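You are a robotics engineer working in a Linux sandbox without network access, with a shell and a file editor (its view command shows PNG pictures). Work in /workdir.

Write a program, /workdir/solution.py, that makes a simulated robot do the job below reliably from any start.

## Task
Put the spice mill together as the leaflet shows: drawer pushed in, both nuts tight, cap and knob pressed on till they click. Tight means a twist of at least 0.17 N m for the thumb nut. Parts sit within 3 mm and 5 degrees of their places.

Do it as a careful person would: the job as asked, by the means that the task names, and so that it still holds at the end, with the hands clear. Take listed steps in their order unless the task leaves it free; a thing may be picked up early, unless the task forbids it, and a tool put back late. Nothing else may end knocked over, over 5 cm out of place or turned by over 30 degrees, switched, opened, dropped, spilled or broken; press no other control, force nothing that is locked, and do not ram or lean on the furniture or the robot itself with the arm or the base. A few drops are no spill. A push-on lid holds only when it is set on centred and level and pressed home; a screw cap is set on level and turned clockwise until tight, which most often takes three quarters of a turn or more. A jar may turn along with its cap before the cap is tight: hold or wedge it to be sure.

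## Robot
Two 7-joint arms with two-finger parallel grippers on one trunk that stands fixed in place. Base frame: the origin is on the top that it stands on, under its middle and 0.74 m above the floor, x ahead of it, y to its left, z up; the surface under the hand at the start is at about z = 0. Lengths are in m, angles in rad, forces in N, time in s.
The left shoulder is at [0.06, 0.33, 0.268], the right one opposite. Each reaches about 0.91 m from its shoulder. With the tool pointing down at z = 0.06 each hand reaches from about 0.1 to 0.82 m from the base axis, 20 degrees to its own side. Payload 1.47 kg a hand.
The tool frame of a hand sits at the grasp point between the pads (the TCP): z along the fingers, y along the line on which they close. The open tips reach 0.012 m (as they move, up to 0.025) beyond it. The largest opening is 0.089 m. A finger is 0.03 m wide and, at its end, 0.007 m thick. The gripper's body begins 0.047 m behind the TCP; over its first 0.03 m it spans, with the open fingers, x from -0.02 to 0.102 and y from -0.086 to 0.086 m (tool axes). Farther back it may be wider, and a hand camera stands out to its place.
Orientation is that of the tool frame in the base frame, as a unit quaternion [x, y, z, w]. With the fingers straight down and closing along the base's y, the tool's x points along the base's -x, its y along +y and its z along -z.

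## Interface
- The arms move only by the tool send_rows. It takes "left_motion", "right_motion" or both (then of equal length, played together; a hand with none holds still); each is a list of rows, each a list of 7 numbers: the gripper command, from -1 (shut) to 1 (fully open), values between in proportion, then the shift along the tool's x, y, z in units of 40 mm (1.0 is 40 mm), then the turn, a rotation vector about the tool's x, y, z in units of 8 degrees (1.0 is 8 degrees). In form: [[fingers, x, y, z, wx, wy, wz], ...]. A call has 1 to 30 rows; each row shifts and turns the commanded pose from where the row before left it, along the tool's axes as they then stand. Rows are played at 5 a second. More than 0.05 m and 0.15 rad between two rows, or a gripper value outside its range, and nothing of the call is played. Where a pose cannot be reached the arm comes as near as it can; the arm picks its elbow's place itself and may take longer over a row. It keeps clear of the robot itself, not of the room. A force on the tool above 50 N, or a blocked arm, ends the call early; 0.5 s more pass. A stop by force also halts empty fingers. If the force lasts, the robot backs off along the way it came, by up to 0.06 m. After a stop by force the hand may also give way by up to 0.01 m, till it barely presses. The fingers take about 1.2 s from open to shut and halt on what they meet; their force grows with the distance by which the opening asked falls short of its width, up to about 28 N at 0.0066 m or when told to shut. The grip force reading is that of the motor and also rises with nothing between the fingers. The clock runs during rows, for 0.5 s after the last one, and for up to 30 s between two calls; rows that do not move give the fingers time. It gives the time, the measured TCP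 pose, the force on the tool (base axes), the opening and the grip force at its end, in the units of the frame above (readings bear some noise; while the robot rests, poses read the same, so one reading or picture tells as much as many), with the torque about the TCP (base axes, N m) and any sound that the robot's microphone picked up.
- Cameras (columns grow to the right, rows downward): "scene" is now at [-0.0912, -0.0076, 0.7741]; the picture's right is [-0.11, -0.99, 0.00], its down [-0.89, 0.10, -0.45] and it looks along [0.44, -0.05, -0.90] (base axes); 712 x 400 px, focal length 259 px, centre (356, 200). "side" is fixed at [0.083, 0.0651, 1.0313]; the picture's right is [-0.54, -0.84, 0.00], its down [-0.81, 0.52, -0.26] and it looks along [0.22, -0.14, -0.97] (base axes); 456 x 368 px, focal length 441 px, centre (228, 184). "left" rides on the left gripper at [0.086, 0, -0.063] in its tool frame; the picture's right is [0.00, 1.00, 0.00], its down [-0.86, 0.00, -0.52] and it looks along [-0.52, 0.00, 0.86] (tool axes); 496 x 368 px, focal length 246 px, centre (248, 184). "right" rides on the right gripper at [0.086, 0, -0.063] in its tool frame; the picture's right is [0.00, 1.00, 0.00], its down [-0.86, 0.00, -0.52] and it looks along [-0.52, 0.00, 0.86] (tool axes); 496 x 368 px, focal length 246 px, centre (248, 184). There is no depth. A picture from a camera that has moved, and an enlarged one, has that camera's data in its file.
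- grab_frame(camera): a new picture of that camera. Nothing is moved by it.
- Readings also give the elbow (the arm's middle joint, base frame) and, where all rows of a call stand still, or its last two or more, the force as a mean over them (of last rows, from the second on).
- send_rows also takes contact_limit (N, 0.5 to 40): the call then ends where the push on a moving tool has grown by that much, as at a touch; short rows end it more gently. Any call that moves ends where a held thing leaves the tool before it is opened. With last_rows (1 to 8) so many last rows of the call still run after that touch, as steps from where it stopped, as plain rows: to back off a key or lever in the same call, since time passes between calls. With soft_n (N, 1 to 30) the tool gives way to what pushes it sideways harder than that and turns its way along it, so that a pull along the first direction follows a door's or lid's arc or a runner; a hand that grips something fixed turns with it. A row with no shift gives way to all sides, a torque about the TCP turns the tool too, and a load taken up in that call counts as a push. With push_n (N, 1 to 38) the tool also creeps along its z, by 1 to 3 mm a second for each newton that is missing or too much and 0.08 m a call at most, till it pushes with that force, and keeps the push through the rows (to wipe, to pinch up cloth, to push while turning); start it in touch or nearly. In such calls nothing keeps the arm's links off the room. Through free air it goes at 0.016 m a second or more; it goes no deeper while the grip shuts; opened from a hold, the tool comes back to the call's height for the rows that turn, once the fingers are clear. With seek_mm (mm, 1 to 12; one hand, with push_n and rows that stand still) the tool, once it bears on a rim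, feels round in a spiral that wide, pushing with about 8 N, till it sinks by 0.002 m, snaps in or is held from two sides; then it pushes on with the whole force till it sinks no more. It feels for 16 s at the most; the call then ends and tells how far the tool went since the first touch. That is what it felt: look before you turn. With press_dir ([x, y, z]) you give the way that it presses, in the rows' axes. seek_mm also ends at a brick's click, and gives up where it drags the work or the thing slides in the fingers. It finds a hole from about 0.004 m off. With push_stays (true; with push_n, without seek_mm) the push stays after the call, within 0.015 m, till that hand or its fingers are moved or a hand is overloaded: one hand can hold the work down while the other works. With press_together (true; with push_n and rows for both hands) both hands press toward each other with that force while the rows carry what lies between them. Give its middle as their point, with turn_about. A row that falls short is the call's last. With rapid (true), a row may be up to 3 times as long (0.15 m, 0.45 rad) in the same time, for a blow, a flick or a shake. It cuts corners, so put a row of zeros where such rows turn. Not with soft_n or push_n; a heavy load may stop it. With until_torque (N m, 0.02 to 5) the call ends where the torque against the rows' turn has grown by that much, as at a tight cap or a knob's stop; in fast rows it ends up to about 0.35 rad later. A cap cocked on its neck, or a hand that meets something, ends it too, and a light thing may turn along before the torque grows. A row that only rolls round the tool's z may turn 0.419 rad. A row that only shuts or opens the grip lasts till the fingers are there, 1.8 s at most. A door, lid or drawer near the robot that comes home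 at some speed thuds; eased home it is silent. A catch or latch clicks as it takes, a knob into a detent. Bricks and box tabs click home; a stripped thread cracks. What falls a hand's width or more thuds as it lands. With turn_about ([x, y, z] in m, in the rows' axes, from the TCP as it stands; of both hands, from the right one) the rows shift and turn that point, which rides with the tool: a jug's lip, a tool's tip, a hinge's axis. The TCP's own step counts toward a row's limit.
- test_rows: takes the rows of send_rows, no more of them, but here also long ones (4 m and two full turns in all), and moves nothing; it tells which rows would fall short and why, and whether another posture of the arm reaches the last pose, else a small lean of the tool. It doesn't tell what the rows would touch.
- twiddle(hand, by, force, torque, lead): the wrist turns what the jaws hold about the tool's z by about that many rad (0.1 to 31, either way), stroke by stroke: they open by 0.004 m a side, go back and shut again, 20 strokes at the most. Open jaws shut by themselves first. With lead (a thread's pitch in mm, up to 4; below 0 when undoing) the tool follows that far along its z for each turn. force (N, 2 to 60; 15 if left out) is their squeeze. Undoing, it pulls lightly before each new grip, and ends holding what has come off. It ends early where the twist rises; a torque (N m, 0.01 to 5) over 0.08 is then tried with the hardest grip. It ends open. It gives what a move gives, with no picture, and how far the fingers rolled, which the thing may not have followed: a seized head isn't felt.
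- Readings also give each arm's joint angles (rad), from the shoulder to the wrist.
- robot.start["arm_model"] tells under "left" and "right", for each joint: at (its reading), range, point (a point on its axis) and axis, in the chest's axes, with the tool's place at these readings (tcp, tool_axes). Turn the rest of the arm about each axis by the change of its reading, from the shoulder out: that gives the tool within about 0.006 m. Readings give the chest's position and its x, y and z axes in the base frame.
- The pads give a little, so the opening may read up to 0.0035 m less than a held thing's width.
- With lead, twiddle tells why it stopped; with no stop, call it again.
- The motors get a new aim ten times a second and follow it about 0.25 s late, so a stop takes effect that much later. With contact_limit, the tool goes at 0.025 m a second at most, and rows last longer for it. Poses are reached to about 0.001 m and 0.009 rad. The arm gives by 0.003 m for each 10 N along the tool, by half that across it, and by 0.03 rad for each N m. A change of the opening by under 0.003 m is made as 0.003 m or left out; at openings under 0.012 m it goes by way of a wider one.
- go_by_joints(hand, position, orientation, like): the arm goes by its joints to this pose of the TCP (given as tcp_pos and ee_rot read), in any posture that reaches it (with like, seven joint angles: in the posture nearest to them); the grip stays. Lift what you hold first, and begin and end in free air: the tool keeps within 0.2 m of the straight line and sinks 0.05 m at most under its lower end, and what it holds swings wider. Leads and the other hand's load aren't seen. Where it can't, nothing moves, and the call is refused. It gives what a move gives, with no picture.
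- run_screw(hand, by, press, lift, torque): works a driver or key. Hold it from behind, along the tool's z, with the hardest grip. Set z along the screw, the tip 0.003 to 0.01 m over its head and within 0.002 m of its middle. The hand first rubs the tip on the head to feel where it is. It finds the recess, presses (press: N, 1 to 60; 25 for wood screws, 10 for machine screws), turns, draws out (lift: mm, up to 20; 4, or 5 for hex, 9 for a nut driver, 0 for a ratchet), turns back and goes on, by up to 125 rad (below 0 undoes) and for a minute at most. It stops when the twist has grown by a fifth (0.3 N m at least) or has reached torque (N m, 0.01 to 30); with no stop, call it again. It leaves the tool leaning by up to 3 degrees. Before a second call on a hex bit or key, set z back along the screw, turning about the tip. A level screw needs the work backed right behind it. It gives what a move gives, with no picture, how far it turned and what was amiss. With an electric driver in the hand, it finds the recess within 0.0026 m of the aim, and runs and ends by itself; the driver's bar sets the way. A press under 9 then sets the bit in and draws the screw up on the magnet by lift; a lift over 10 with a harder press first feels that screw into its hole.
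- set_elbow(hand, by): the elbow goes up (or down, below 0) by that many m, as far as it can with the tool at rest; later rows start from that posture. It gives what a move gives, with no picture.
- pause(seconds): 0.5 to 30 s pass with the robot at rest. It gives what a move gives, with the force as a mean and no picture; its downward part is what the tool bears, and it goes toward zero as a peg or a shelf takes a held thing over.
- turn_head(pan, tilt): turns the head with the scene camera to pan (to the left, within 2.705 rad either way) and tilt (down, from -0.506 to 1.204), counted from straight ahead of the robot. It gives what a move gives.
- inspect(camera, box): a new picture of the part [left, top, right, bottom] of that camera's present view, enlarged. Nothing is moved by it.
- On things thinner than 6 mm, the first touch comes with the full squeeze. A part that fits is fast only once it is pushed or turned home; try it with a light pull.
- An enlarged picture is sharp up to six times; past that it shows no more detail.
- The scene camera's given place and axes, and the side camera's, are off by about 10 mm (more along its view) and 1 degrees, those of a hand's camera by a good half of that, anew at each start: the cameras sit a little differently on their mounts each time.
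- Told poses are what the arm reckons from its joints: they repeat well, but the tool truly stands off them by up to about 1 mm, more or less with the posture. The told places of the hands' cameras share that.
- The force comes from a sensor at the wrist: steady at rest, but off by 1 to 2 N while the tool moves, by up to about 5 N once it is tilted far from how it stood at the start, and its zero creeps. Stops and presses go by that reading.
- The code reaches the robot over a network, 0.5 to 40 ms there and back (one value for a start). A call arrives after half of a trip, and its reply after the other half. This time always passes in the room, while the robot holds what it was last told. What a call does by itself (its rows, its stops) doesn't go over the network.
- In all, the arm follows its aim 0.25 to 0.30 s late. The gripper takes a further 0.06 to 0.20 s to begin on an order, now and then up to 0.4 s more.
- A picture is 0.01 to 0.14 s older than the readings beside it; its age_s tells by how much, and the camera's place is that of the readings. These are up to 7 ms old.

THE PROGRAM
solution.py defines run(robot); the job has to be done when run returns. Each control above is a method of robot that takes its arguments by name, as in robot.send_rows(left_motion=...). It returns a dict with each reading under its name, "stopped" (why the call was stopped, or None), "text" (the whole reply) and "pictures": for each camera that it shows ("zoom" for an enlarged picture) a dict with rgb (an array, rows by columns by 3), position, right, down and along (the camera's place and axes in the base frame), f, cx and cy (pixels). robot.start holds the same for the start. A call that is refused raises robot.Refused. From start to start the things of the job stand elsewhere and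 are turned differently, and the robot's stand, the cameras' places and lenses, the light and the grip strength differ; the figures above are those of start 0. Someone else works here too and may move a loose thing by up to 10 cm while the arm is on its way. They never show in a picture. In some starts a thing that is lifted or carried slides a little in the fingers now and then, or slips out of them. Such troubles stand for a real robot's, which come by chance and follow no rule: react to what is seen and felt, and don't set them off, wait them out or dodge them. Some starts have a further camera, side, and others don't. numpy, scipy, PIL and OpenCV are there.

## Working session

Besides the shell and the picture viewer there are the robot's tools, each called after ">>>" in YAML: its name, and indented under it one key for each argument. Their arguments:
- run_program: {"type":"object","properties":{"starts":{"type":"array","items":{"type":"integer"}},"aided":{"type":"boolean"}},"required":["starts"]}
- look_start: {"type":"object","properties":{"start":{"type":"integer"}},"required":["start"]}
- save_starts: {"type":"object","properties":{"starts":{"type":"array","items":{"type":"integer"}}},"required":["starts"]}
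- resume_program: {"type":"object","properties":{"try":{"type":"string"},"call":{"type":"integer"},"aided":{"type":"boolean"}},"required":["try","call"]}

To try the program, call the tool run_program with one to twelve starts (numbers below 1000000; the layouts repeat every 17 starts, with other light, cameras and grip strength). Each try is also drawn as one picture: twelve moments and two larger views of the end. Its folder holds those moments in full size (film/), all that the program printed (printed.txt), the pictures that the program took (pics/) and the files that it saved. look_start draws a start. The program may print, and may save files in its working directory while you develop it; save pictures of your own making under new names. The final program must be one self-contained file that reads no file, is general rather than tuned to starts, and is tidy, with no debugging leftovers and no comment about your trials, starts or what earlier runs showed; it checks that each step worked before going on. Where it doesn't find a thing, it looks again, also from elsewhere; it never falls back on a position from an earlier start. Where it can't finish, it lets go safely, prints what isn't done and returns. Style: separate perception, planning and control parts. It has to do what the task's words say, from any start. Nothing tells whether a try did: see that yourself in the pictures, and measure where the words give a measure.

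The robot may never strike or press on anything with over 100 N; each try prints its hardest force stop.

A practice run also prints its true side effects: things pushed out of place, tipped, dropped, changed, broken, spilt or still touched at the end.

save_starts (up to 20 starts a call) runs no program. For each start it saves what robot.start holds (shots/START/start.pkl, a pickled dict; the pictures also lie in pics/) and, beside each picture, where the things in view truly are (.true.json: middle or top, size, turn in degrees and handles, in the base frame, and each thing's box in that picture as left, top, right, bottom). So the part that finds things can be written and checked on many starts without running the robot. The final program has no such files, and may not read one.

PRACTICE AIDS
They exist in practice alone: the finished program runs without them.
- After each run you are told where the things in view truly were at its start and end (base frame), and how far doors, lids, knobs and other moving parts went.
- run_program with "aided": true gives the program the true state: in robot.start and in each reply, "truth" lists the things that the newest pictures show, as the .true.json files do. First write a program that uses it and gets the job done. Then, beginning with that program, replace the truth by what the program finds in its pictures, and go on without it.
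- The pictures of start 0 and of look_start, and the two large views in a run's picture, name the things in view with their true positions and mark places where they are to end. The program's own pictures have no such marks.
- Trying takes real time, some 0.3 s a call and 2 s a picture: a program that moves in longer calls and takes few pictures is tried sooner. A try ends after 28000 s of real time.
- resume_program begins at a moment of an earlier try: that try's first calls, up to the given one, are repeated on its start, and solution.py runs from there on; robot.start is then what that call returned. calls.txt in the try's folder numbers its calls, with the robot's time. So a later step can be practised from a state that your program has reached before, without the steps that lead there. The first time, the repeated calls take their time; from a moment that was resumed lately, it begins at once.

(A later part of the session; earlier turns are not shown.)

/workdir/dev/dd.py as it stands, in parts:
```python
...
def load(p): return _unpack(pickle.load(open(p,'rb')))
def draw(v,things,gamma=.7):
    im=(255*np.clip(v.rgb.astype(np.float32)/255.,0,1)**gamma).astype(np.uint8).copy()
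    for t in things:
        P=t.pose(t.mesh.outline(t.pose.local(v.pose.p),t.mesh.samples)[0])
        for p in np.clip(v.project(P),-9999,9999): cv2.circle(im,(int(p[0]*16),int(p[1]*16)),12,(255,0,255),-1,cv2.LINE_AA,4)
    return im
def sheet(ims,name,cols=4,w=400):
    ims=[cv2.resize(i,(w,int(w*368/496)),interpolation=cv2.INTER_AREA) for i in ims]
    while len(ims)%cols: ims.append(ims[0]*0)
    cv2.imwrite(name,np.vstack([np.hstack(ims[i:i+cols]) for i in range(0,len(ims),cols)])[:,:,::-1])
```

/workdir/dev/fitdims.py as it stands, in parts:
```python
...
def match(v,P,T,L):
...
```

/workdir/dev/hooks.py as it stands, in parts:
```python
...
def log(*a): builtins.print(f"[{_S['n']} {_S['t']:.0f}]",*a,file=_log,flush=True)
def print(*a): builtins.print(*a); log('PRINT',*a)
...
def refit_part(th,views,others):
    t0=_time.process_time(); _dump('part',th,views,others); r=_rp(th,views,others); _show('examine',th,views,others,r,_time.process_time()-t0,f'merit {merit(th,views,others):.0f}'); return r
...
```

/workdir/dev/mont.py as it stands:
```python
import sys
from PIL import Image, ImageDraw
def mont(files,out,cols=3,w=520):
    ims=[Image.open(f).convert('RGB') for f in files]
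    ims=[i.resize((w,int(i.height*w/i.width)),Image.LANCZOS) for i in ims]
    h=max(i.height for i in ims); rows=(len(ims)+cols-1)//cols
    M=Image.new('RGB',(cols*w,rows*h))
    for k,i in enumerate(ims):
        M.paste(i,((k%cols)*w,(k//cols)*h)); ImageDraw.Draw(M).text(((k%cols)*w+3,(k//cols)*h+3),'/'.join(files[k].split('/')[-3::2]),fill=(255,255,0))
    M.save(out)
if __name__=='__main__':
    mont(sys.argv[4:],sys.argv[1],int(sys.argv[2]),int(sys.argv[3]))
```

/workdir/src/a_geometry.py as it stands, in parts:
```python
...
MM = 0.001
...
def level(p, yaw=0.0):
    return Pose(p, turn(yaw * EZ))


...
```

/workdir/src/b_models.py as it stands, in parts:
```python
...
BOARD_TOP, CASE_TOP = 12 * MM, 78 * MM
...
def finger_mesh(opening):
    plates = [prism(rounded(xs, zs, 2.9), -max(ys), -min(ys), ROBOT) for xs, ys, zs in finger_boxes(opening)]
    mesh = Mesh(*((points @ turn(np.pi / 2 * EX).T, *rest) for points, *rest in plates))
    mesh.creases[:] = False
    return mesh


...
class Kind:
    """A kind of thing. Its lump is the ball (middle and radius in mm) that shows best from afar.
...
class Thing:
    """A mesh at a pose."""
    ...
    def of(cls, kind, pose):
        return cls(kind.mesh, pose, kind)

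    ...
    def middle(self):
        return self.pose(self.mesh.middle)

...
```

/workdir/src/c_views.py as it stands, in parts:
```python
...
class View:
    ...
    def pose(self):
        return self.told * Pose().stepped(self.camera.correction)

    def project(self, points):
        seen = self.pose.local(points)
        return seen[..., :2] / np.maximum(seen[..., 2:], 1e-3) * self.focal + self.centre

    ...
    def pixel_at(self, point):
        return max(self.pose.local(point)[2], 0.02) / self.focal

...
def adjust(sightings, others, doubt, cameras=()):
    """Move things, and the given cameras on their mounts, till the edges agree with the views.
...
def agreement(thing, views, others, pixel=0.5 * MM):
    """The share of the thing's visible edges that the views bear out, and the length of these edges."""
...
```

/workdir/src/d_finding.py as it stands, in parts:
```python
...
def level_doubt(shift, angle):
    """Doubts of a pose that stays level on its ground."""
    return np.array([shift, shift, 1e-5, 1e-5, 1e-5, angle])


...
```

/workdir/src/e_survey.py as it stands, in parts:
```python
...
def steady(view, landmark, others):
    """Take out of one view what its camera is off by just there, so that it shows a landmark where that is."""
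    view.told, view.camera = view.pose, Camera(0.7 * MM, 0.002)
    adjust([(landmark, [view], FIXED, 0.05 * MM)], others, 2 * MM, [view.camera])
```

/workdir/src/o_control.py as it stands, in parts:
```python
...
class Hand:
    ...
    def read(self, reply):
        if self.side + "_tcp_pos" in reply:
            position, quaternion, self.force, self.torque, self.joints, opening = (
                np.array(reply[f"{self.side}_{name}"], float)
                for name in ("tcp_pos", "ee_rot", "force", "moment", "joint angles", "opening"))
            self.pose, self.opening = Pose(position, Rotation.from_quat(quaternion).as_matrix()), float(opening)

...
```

View /tmp/m.png

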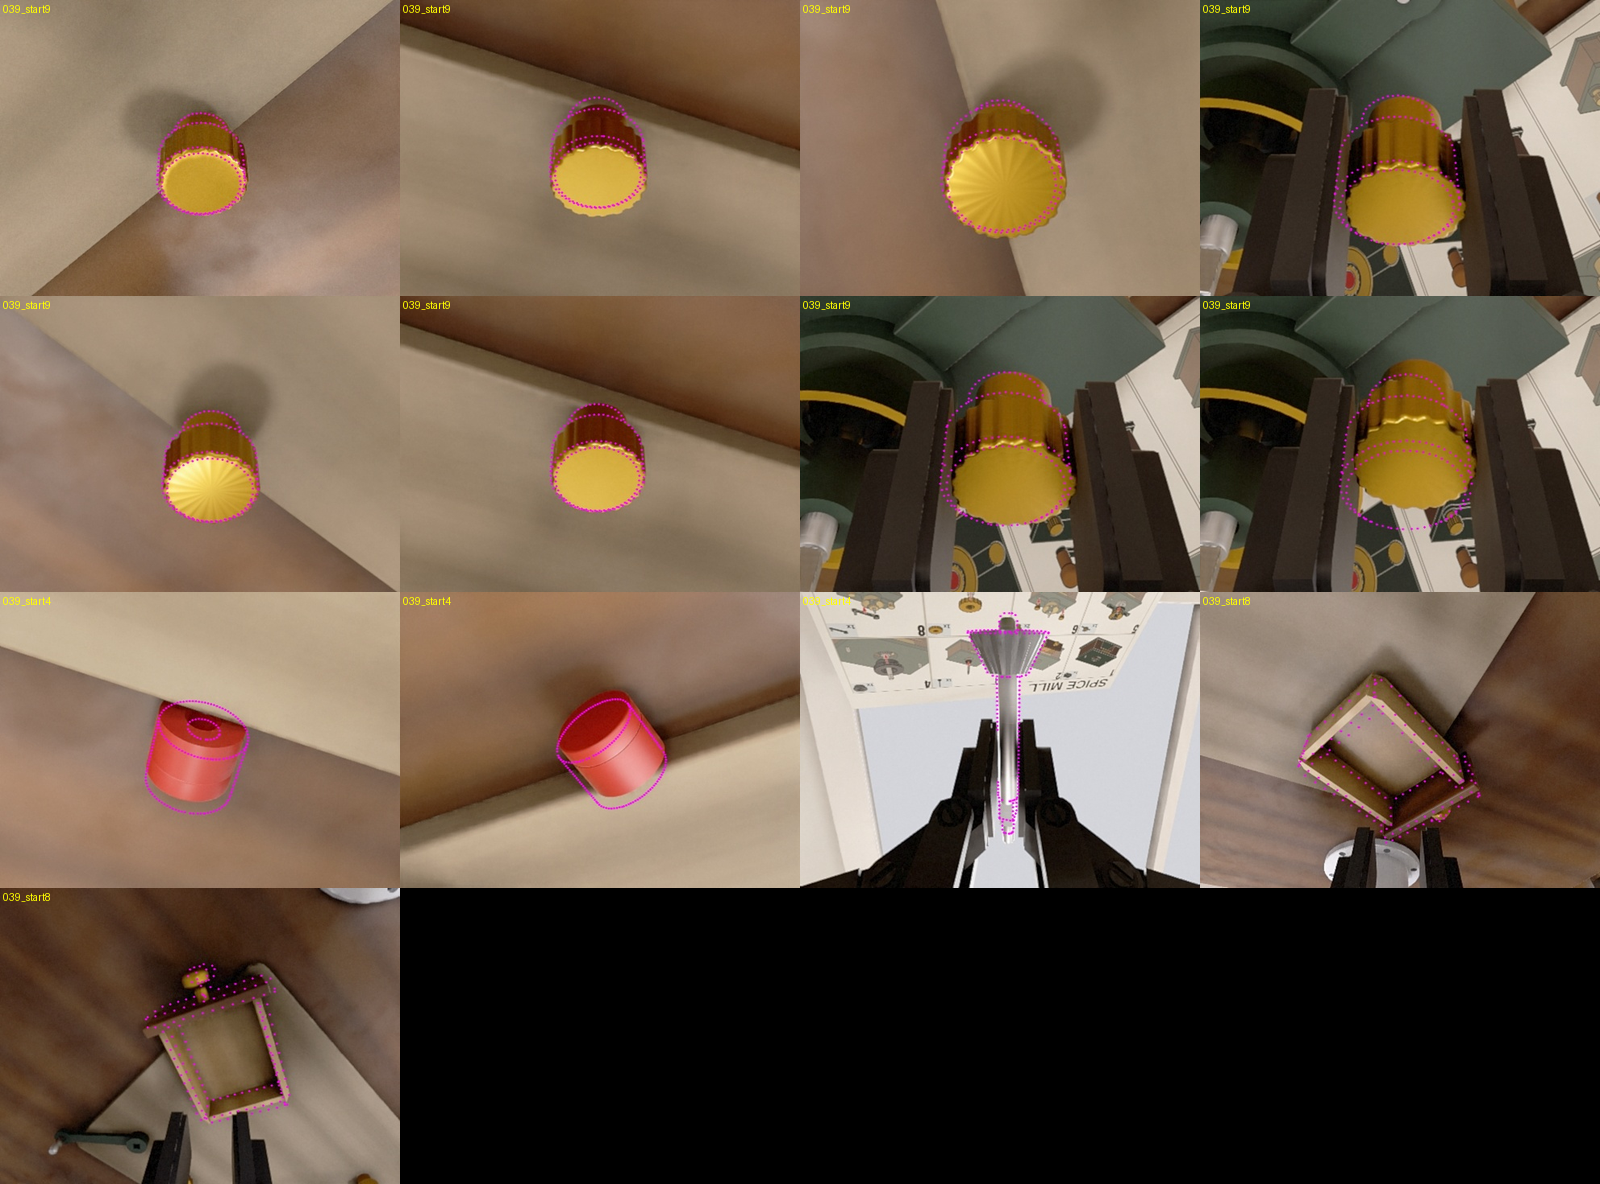

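```bash
cd /workdir && cat > /tmp/a.py <<'EOF'
exec(open('/workdir/dev/dd.py').read())
import re
ims=[]
for d in sorted(glob.glob('/workdir/runs/039*')):
    op=None
    for l in open(d+'/log.txt'):
        m=re.match(r'\[\d+ \d+\]\s+shut (\S+)',l)
        if m: op=float(m[1])*MM
        m=re.match(r'\[(\d+) \d+\]\s+load (thumb nut|cap|setting wheel) (-?\d\.\d\d)',l)
        if not m: continue
        th,tool,view,others=load(d+f'/d{int(m[1]):04d}_load.pkl')
        f=Thing.of(Kind("f",finger_mesh(op),(0,0,0),15),tool); view.body=[]
        a0=agreement(f,[view],[th],.25*MM)[0]; cor=view.camera.correction*1000; p0=view.project(th.middle)
        if m[1] in('569','694'): ims.append(draw(view,[f,th]))
        steady(view,f,[th]); a1=agreement(f,[view],[th],.25*MM)[0]
        if m[1] in('569','694'): ims.append(draw(view,[f,th]))
        print(d[-7:],m[1],m[2][-5:],m[3],f'fingers {a0:.2f}->{a1:.2f} shift mm',(view.project(th.middle)-p0)*view.pixel_at(th.middle)*1000,'cor',cor)
sheet(ims[:4],'/tmp/m.png',4,400)
EOF
python3 /tmp/a.py; grep -h fingers runs/039*/log.txt | cut -c1-80
```

```text
_start1 447 b nut 0.47 fingers 0.22->0.32 shift mm [-0.3 -0.3] cor [ 3.1 -6.4  7.3 -6.8 -8.9 12.6]
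_start1 555 b nut 0.45 fingers 0.27->0.56 shift mm [-0.4 -0.2] cor [ 3.1 -6.4  7.3 -6.8 -8.9 12.6]
_start1 658 wheel 0.64 fingers 0.58->0.79 shift mm [0.2 0.3] cor [ -1.7   9.7 -11.8  -4.6   4.5   1.8]
_start1 800 cap 0.49 fingers 0.25->0.53 shift mm [-0.5  0. ] cor [ 3.1 -6.4  7.3 -6.8 -8.9 12.6]
start10 427 b nut 0.66 fingers 0.29->0.55 shift mm [-0.1  0.2] cor [-1.5  9.9 -6.7 -3.2 -0.3  7.7]
start10 524 b nut 0.77 fingers 0.41->0.60 shift mm [-0.   0.2] cor [-1.5  9.9 -6.7 -3.2 -0.3  7.7]
start10 630 wheel 0.76 fingers 0.46->0.64 shift mm [ 0.4 -0. ] cor [-9.4 -7.7 -6.  -7.6 -1.5 -4.9]
start10 738 cap 0.78 fingers 0.58->0.79 shift mm [0.  0.4] cor [-1.5  9.9 -6.7 -3.2 -0.3  7.7]
start11 479 b nut 0.73 fingers 0.23->0.50 shift mm [0.5 0.3] cor [-0.9 -1.   6.6 -6.9 -0.2 -6. ]
start11 608 b nut 0.54 fingers 0.47->0.53 shift mm [-0.2  0.4] cor [-0.9 -1.   6.6 -6.9 -0.2 -6. ]
start11 706 wheel 0.66 fingers 0.69->0.82 shift mm [-0.1  0.3] cor [-3.3 -0.2 12.8 12.5  4.6  6.1]
start11 819 cap 0.91 fingers 0.71->0.84 shift mm [-0.1  0.4] cor [-3.3 -0.2 12.8 12.5  4.6  6.1]
start15 510 b nut 0.73 fingers 0.61->0.74 shift mm [0.1 0.2] cor [ 4.1  4.8 11.8  4.7 -0.5 10. ]
start15 601 b nut 0.71 fingers 0.37->0.70 shift mm [-0.   0.8] cor [ 4.1  4.8 11.8  4.7 -0.5 10. ]
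start15 704 wheel 0.69 fingers 0.49->0.78 shift mm [-0.4  0.2] cor [ 2.8 -1.5  3.4  8.  -1.2 -2.1]
start15 819 cap 0.74 fingers 0.50->0.63 shift mm [0.2 0. ] cor [ 2.8 -1.5  3.4  8.  -1.2 -2.1]
_start4 656 b nut 0.53 fingers 0.52->0.56 shift mm [0.1 0.5] cor [ 3.3  5.6 -3.   3.4 -2.3  2.9]
_start4 768 b nut 0.40 fingers 0.24->0.49 shift mm [0.5 0.6] cor [ 3.3  5.6 -3.   3.4 -2.3  2.9]
_start4 863 wheel 0.62 fingers 0.45->0.68 shift mm [0.4 0.2] cor [ 3.3  5.6 -3.   3.4 -2.3  2.9]
_start5 401 b nut 0.69 fingers 0.34->0.62 shift mm [-0.   0.9] cor [ 0.5  5.4 -8.7  1.6  1.1  4.3]
_start5 551 b nut 0.59 fingers 0.49->0.50 shift mm [-0.  -0.1] cor [ 0.5  5.4 -8.7  1.6  1.1  4.3]
_start5 645 wheel 0.65 fingers 0.45->0.73 shift mm [0.5 0.2] cor [-1.7 -5.7 -0.8  0.2  4.1 -6.7]
_start5 744 cap 0.88 fingers 0.43->0.55 shift mm [ 0. -0.] cor [-1.7 -5.7 -0.8  0.2  4.1 -6.7]
_start8 677 b nut 0.47 fingers 0.26->0.49 shift mm [-0.9 -0.1] cor [ 1.5 -2.1 -5.8  2.   2.3 -6.3]
_start8 785 b nut 0.46 fingers 0.26->0.54 shift mm [-0.9 -0. ] cor [ 1.5 -2.1 -5.8  2.   2.3 -6.3]
_start8 938 wheel 0.63 fingers 0.47->0.67 shift mm [-0.4  0.1] cor [ 1.5 -2.1 -5.8  2.   2.3 -6.3]
_start8 1045 cap 0.55 fingers 0.34->0.53 shift mm [-0.4  0.4] cor [ 1.5 -2.1 -5.8  2.   2.3 -6.3]
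_start9 569 b nut 0.25 fingers 0.16->0.44 shift mm [0.6 0.3] cor [-0.8 -1.9  5.4 12.9  2.8 -1.8]
_start9 694 b nut 0.49 fingers 0.15->0.40 shift mm [0.6 0. ] cor [-0.8 -1.9  5.4 12.9  2.8 -1.8]
_start9 748 b nut 0.38 fingers 0.15->0.17 shift mm [-0.1  0.3] cor [-0.8 -1.9  5.4 12.9  2.8 -1.8]
[44 40]   fingers 0.81 [ 3.1 -5.4  6.9  4.3 -9.6 10.4] 0.6s
[57 54]   fingers 0.71 [ -2.1   9.6 -11.8  -5.1   6.    1.6] 1.3s
[67 63]   fingers 0.71 [ -2.2   9.9 -12.1  -3.1   7.3   0.6] 1.3s
[76 73]   fingers 0.74 [ -1.8   9.9 -11.8  -3.2   4.7   1.3] 1.3s
[44 40]   fingers 0.79 [-9.5 -6.9 -6.3 -0.1 -0.1 -5. ] 1.4s
[57 56]   fingers 0.74 [-1.5 10.2 -6.8 -1.  -0.5  7.8] 1.2s
[43 38]   fingers 0.79 [-0.6 -0.3  6.3  0.3 -1.8 -3.2] 1.3s
[55 51]   fingers 0.77 [-3.2 -0.8 13.1  5.3  3.   5.5] 1.3s
[44 38]   fingers 0.77 [ 1.   0.7 11.5  3.9  0.2  5.1] 1.0s
[57 53]   fingers 0.75 [-0.6  0.8 -4.5  2.6 -0.3  9.1] 1.3s
[146 214] PRINT Trying to put the drawer in: the drawer slipped out of the finge
[387 506] PRINT Trying to put the spindle in: the spindle slipped out of the fin
[44 40]   fingers 0.78 [ 3.  -1.9  3.6  4.3 -2.5 -1.1] 1.3s
[58 55]   fingers 0.81 [ 3.9  4.7 11.8  3.6  0.5  8.7] 0.5s
[45 41]   fingers 0.74 [ 3.2  5.3 -2.9  0.  -1.1  3.8] 1.4s
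[59 56]   fingers 0.73 [ 2.8  4.8 -4.7  0.9  6.3 -1.9] 1.0s
[44 39]   fingers 0.76 [-1.6 -5.3 -1.   4.5  3.4 -4.6] 1.3s
[57 54]   fingers 0.75 [ 0.3  5.2 -8.6 -0.6  2.9  4.2] 1.2s
[491 805] PRINT Trying to start the second nut: the thumb nut slipped out of the
[43 40]   fingers 0.76 [ 1.6 -2.1 -5.8  2.5  2.1 -5. ] 1.3s
[56 55]   fingers 0.74 [ 6.4 -6.3 -5.7  0.1 -9.2  4.8] 1.0s
[194 276] PRINT Trying to put the drawer in: the fingers did not shut on the par
[448 653] PRINT Trying to put the hopper on: the hopper slipped out of the finge
[503 711] PRINT Trying to put the hopper on: the hopper slipped out of the finge
[882 1260] PRINT Trying to put the setting wheel on: the setting wheel slipped o
[43 39]   fingers 0.80 [-0.9 -2.2  5.5 10.3  3.9 -1.9] 1.1s
[55 53]   fingers 0.77 [-1.6  4.5  3.2  1.5  1.2 -3.5] 1.2s
[450 647] PRINT Trying to put the hopper on: the fingers did not shut on the par
[569 807] PRINT Trying to start the first nut: the thumb nut does not lie well i
[635 886] PRINT Trying to start the first nut: the thumb nut slipped out of the 
[797 1054] PRINT Trying to start the first nut: the thumb nut slipped out of the
```

View /tmp/m.png

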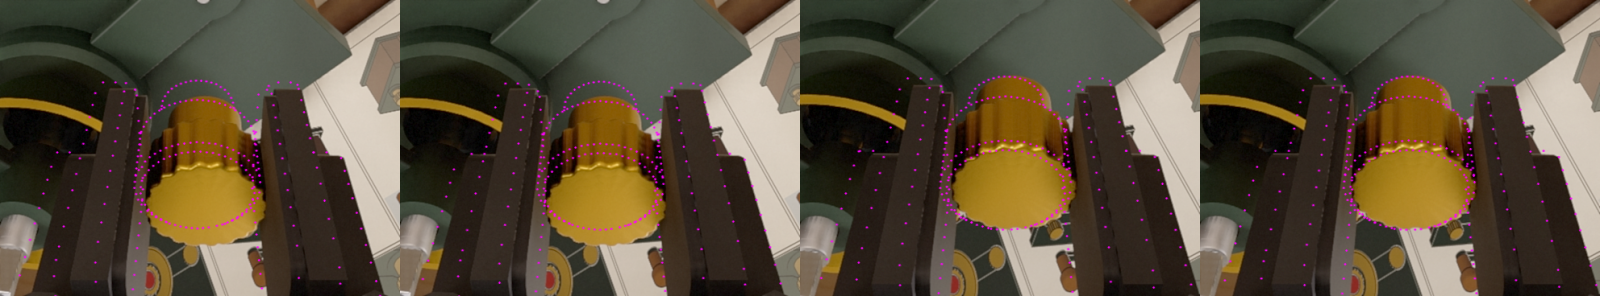

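```bash
cd /workdir && cat > /tmp/a.py <<'EOF'
exec(open('/workdir/dev/dd.py').read())
import re
for d in sorted(glob.glob('/workdir/runs/039*')):
    rows={}
    for l in open(d+'/log.txt'):
        m=re.match(r'\[(\d+) \d+\]\s+examine (.*?) (-?\d\.\d\d) at \[(.*?)\] E\[(.*?)\]( tilt \S+)?',l)
        if not m or float(m[3])<.5 or (m[6] and not m[6].endswith('/0')) or m[2] in ('drawer','crank','spindle'): continue
        th,views,others=load(d+f'/d{int(m[1]):04d}_part.pkl')
        true=(np.array(m[4].split(),float)-np.array(m[5].split(),float))*MM
        z=BOARD_TOP if true[2]-th.mesh.middle[2]>.006 else 0
        refit_part(th,views,others)
        for v in views:
            t=Thing.of(th.kind,level(np.r_[th.middle[:2],z],th.pose.yaw))
            adjust([(t,[v],level_doubt(3*MM,.01),.05*MM)],others,3*MM)
            e=(v.project(t.middle)-v.project(np.r_[true[:2],t.middle[2]]))*v.pixel_at(true)*1000
            rows.setdefault(tuple(np.round(v.camera.correction*1000,1)),[]).append(e)
    for c,e in rows.items(): e=np.array(e); print(d[-7:],np.array(c),len(e),'mean',e.mean(0),'sd',e.std(0),'v',e[:,1][:12])
EOF
python3 /tmp/a.py
```

```text
_start1 [ -1.7   9.7 -11.8  -4.6   4.5   1.8] 8 mean [-0.  -0.1] sd [0.3 0.2] v [ 0.1  0.3 -0.  -0.2 -0.1 -0.4 -0.2 -0.5]
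_start1 [ 3.1 -6.4  7.3 -6.8 -8.9 12.6] 6 mean [-1.   0.6] sd [0.8 0.6] v [ 0.9  0.8  1.1 -0.7  1.2  0.3]
start10 [-1.5  9.9 -6.7 -3.2 -0.3  7.7] 8 mean [-0.1  0.4] sd [0.6 0.4] v [ 0.1  0.6  0.8  0.8  0.2  0.1 -0.2  0.6]
start10 [-9.4 -7.7 -6.  -7.6 -1.5 -4.9] 4 mean [ 0.  -0.1] sd [0.5 0.2] v [ 0.1 -0.3  0.2 -0.3]
start11 [-3.3 -0.2 12.8 12.5  4.6  6.1] 8 mean [-0.2  0.4] sd [0.3 0.3] v [0.3 0.1 0.1 0.6 0.7 0.7 0.4 0. ]
start11 [-0.9 -1.   6.6 -6.9 -0.2 -6. ] 8 mean [0.4 0.1] sd [0.5 0.9] v [-0.2  0.3 -0.3 -0.1  1.9 -1.3 -0.3  0.9]
start13 [-0.6  1.  -4.6  3.7 -0.8  9.8] 1 mean [ 0.3 -0.5] sd [0. 0.] v [-0.5]
start13 [ 1.   0.1 11.7 -2.3 -0.   5.2] 1 mean [0.3 0.4] sd [0. 0.] v [0.4]
start15 [ 4.1  4.8 11.8  4.7 -0.5 10. ] 7 mean [0.4 0.7] sd [0.5 0.5] v [ 0.7  0.8  0.5  0.3  1.  -0.3  1.5]
start15 [ 2.8 -1.5  3.4  8.  -1.2 -2.1] 5 mean [-0.2 -0.1] sd [0.2 0.2] v [-0.1  0.   0.2 -0.1 -0.5]
_start4 [ 3.   4.9 -4.8  2.3  5.4 -1.2] 7 mean [-0.3  0.2] sd [0.2 0.4] v [ 0.6  0.3 -0.3 -0.   0.2  0.1  0.8]
_start4 [ 3.3  5.6 -3.   3.4 -2.3  2.9] 5 mean [0.2 0.8] sd [0.3 0.7] v [ 0.7  0.9  0.5 -0.2  2.1]
_start5 [ 0.5  5.4 -8.7  1.6  1.1  4.3] 9 mean [-0.2 -0.1] sd [0.3 0.3] v [ 0.3 -0.3  0.3 -0.   0.  -0.2  0.4 -0.2 -0.7]
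_start5 [-1.7 -5.7 -0.8  0.2  4.1 -6.7] 11 mean [ 0.1 -0.1] sd [0.6 0.3] v [-0.  -0.1  0.2 -0.2 -0.3  0.4  0.1 -0.6 -0.1 -0.2 -0.4]
_start8 [  6.5  -7.4  -5.2 -10.6  -9.    6.8] 11 mean [ 0.1 -0.3] sd [0.5 0.6] v [ 0.5 -0.6 -0.3  0.3 -0.6 -0.2 -1.1  0.1 -1.2  0.   0.4]
_start8 [ 1.5 -2.1 -5.8  2.   2.3 -6.3] 11 mean [-0.9  0.5] sd [0.8 0.9] v [ 1.1  1.3  1.2  1.   1.1  0.8 -0.9  0.8 -1.1  1.1 -1.1]
_start9 [-0.8 -1.9  5.4 12.9  2.8 -1.8] 8 mean [0.6 1.2] sd [0.4 0.8] v [ 1.   1.1 -0.2  2.5  0.8  2.2  0.7  1.8]
_start9 [-1.9  4.5  3.2  1.2  4.2 -3.2] 6 mean [ 0.2 -0.1] sd [0.7 0.4] v [-0.2  0.6 -0.7 -0.3 -0.3  0.2]
```

```bash
cd /workdir/runs && python3 ../dev/mont.py /tmp/m.png 4 400 039_start8/v1068_* 039_start8/v1076_*  039_start13/v0265_* 039_start13/v0271_* 039_start13/v0317_*ex* 039_start1/v0229_* 039_start1/v0197_*; sed -n 228,240p 039_start1/calls.txt | cut -c1-250
```

```text
228 354.0 s pause
229 354.1 s inspect
230 360.4 s test_rows
231 363.4 s send_rows
232 364.2 s go_by_joints
233 365.9 s send_rows
234 366.1 s test_rows
235 369.5 s send_rows
236 369.6 s test_rows
237 373.5 s send_rows
238 374.6 s set_elbow
239 376.1 s go_by_joints
240 377.1 s turn_head
```

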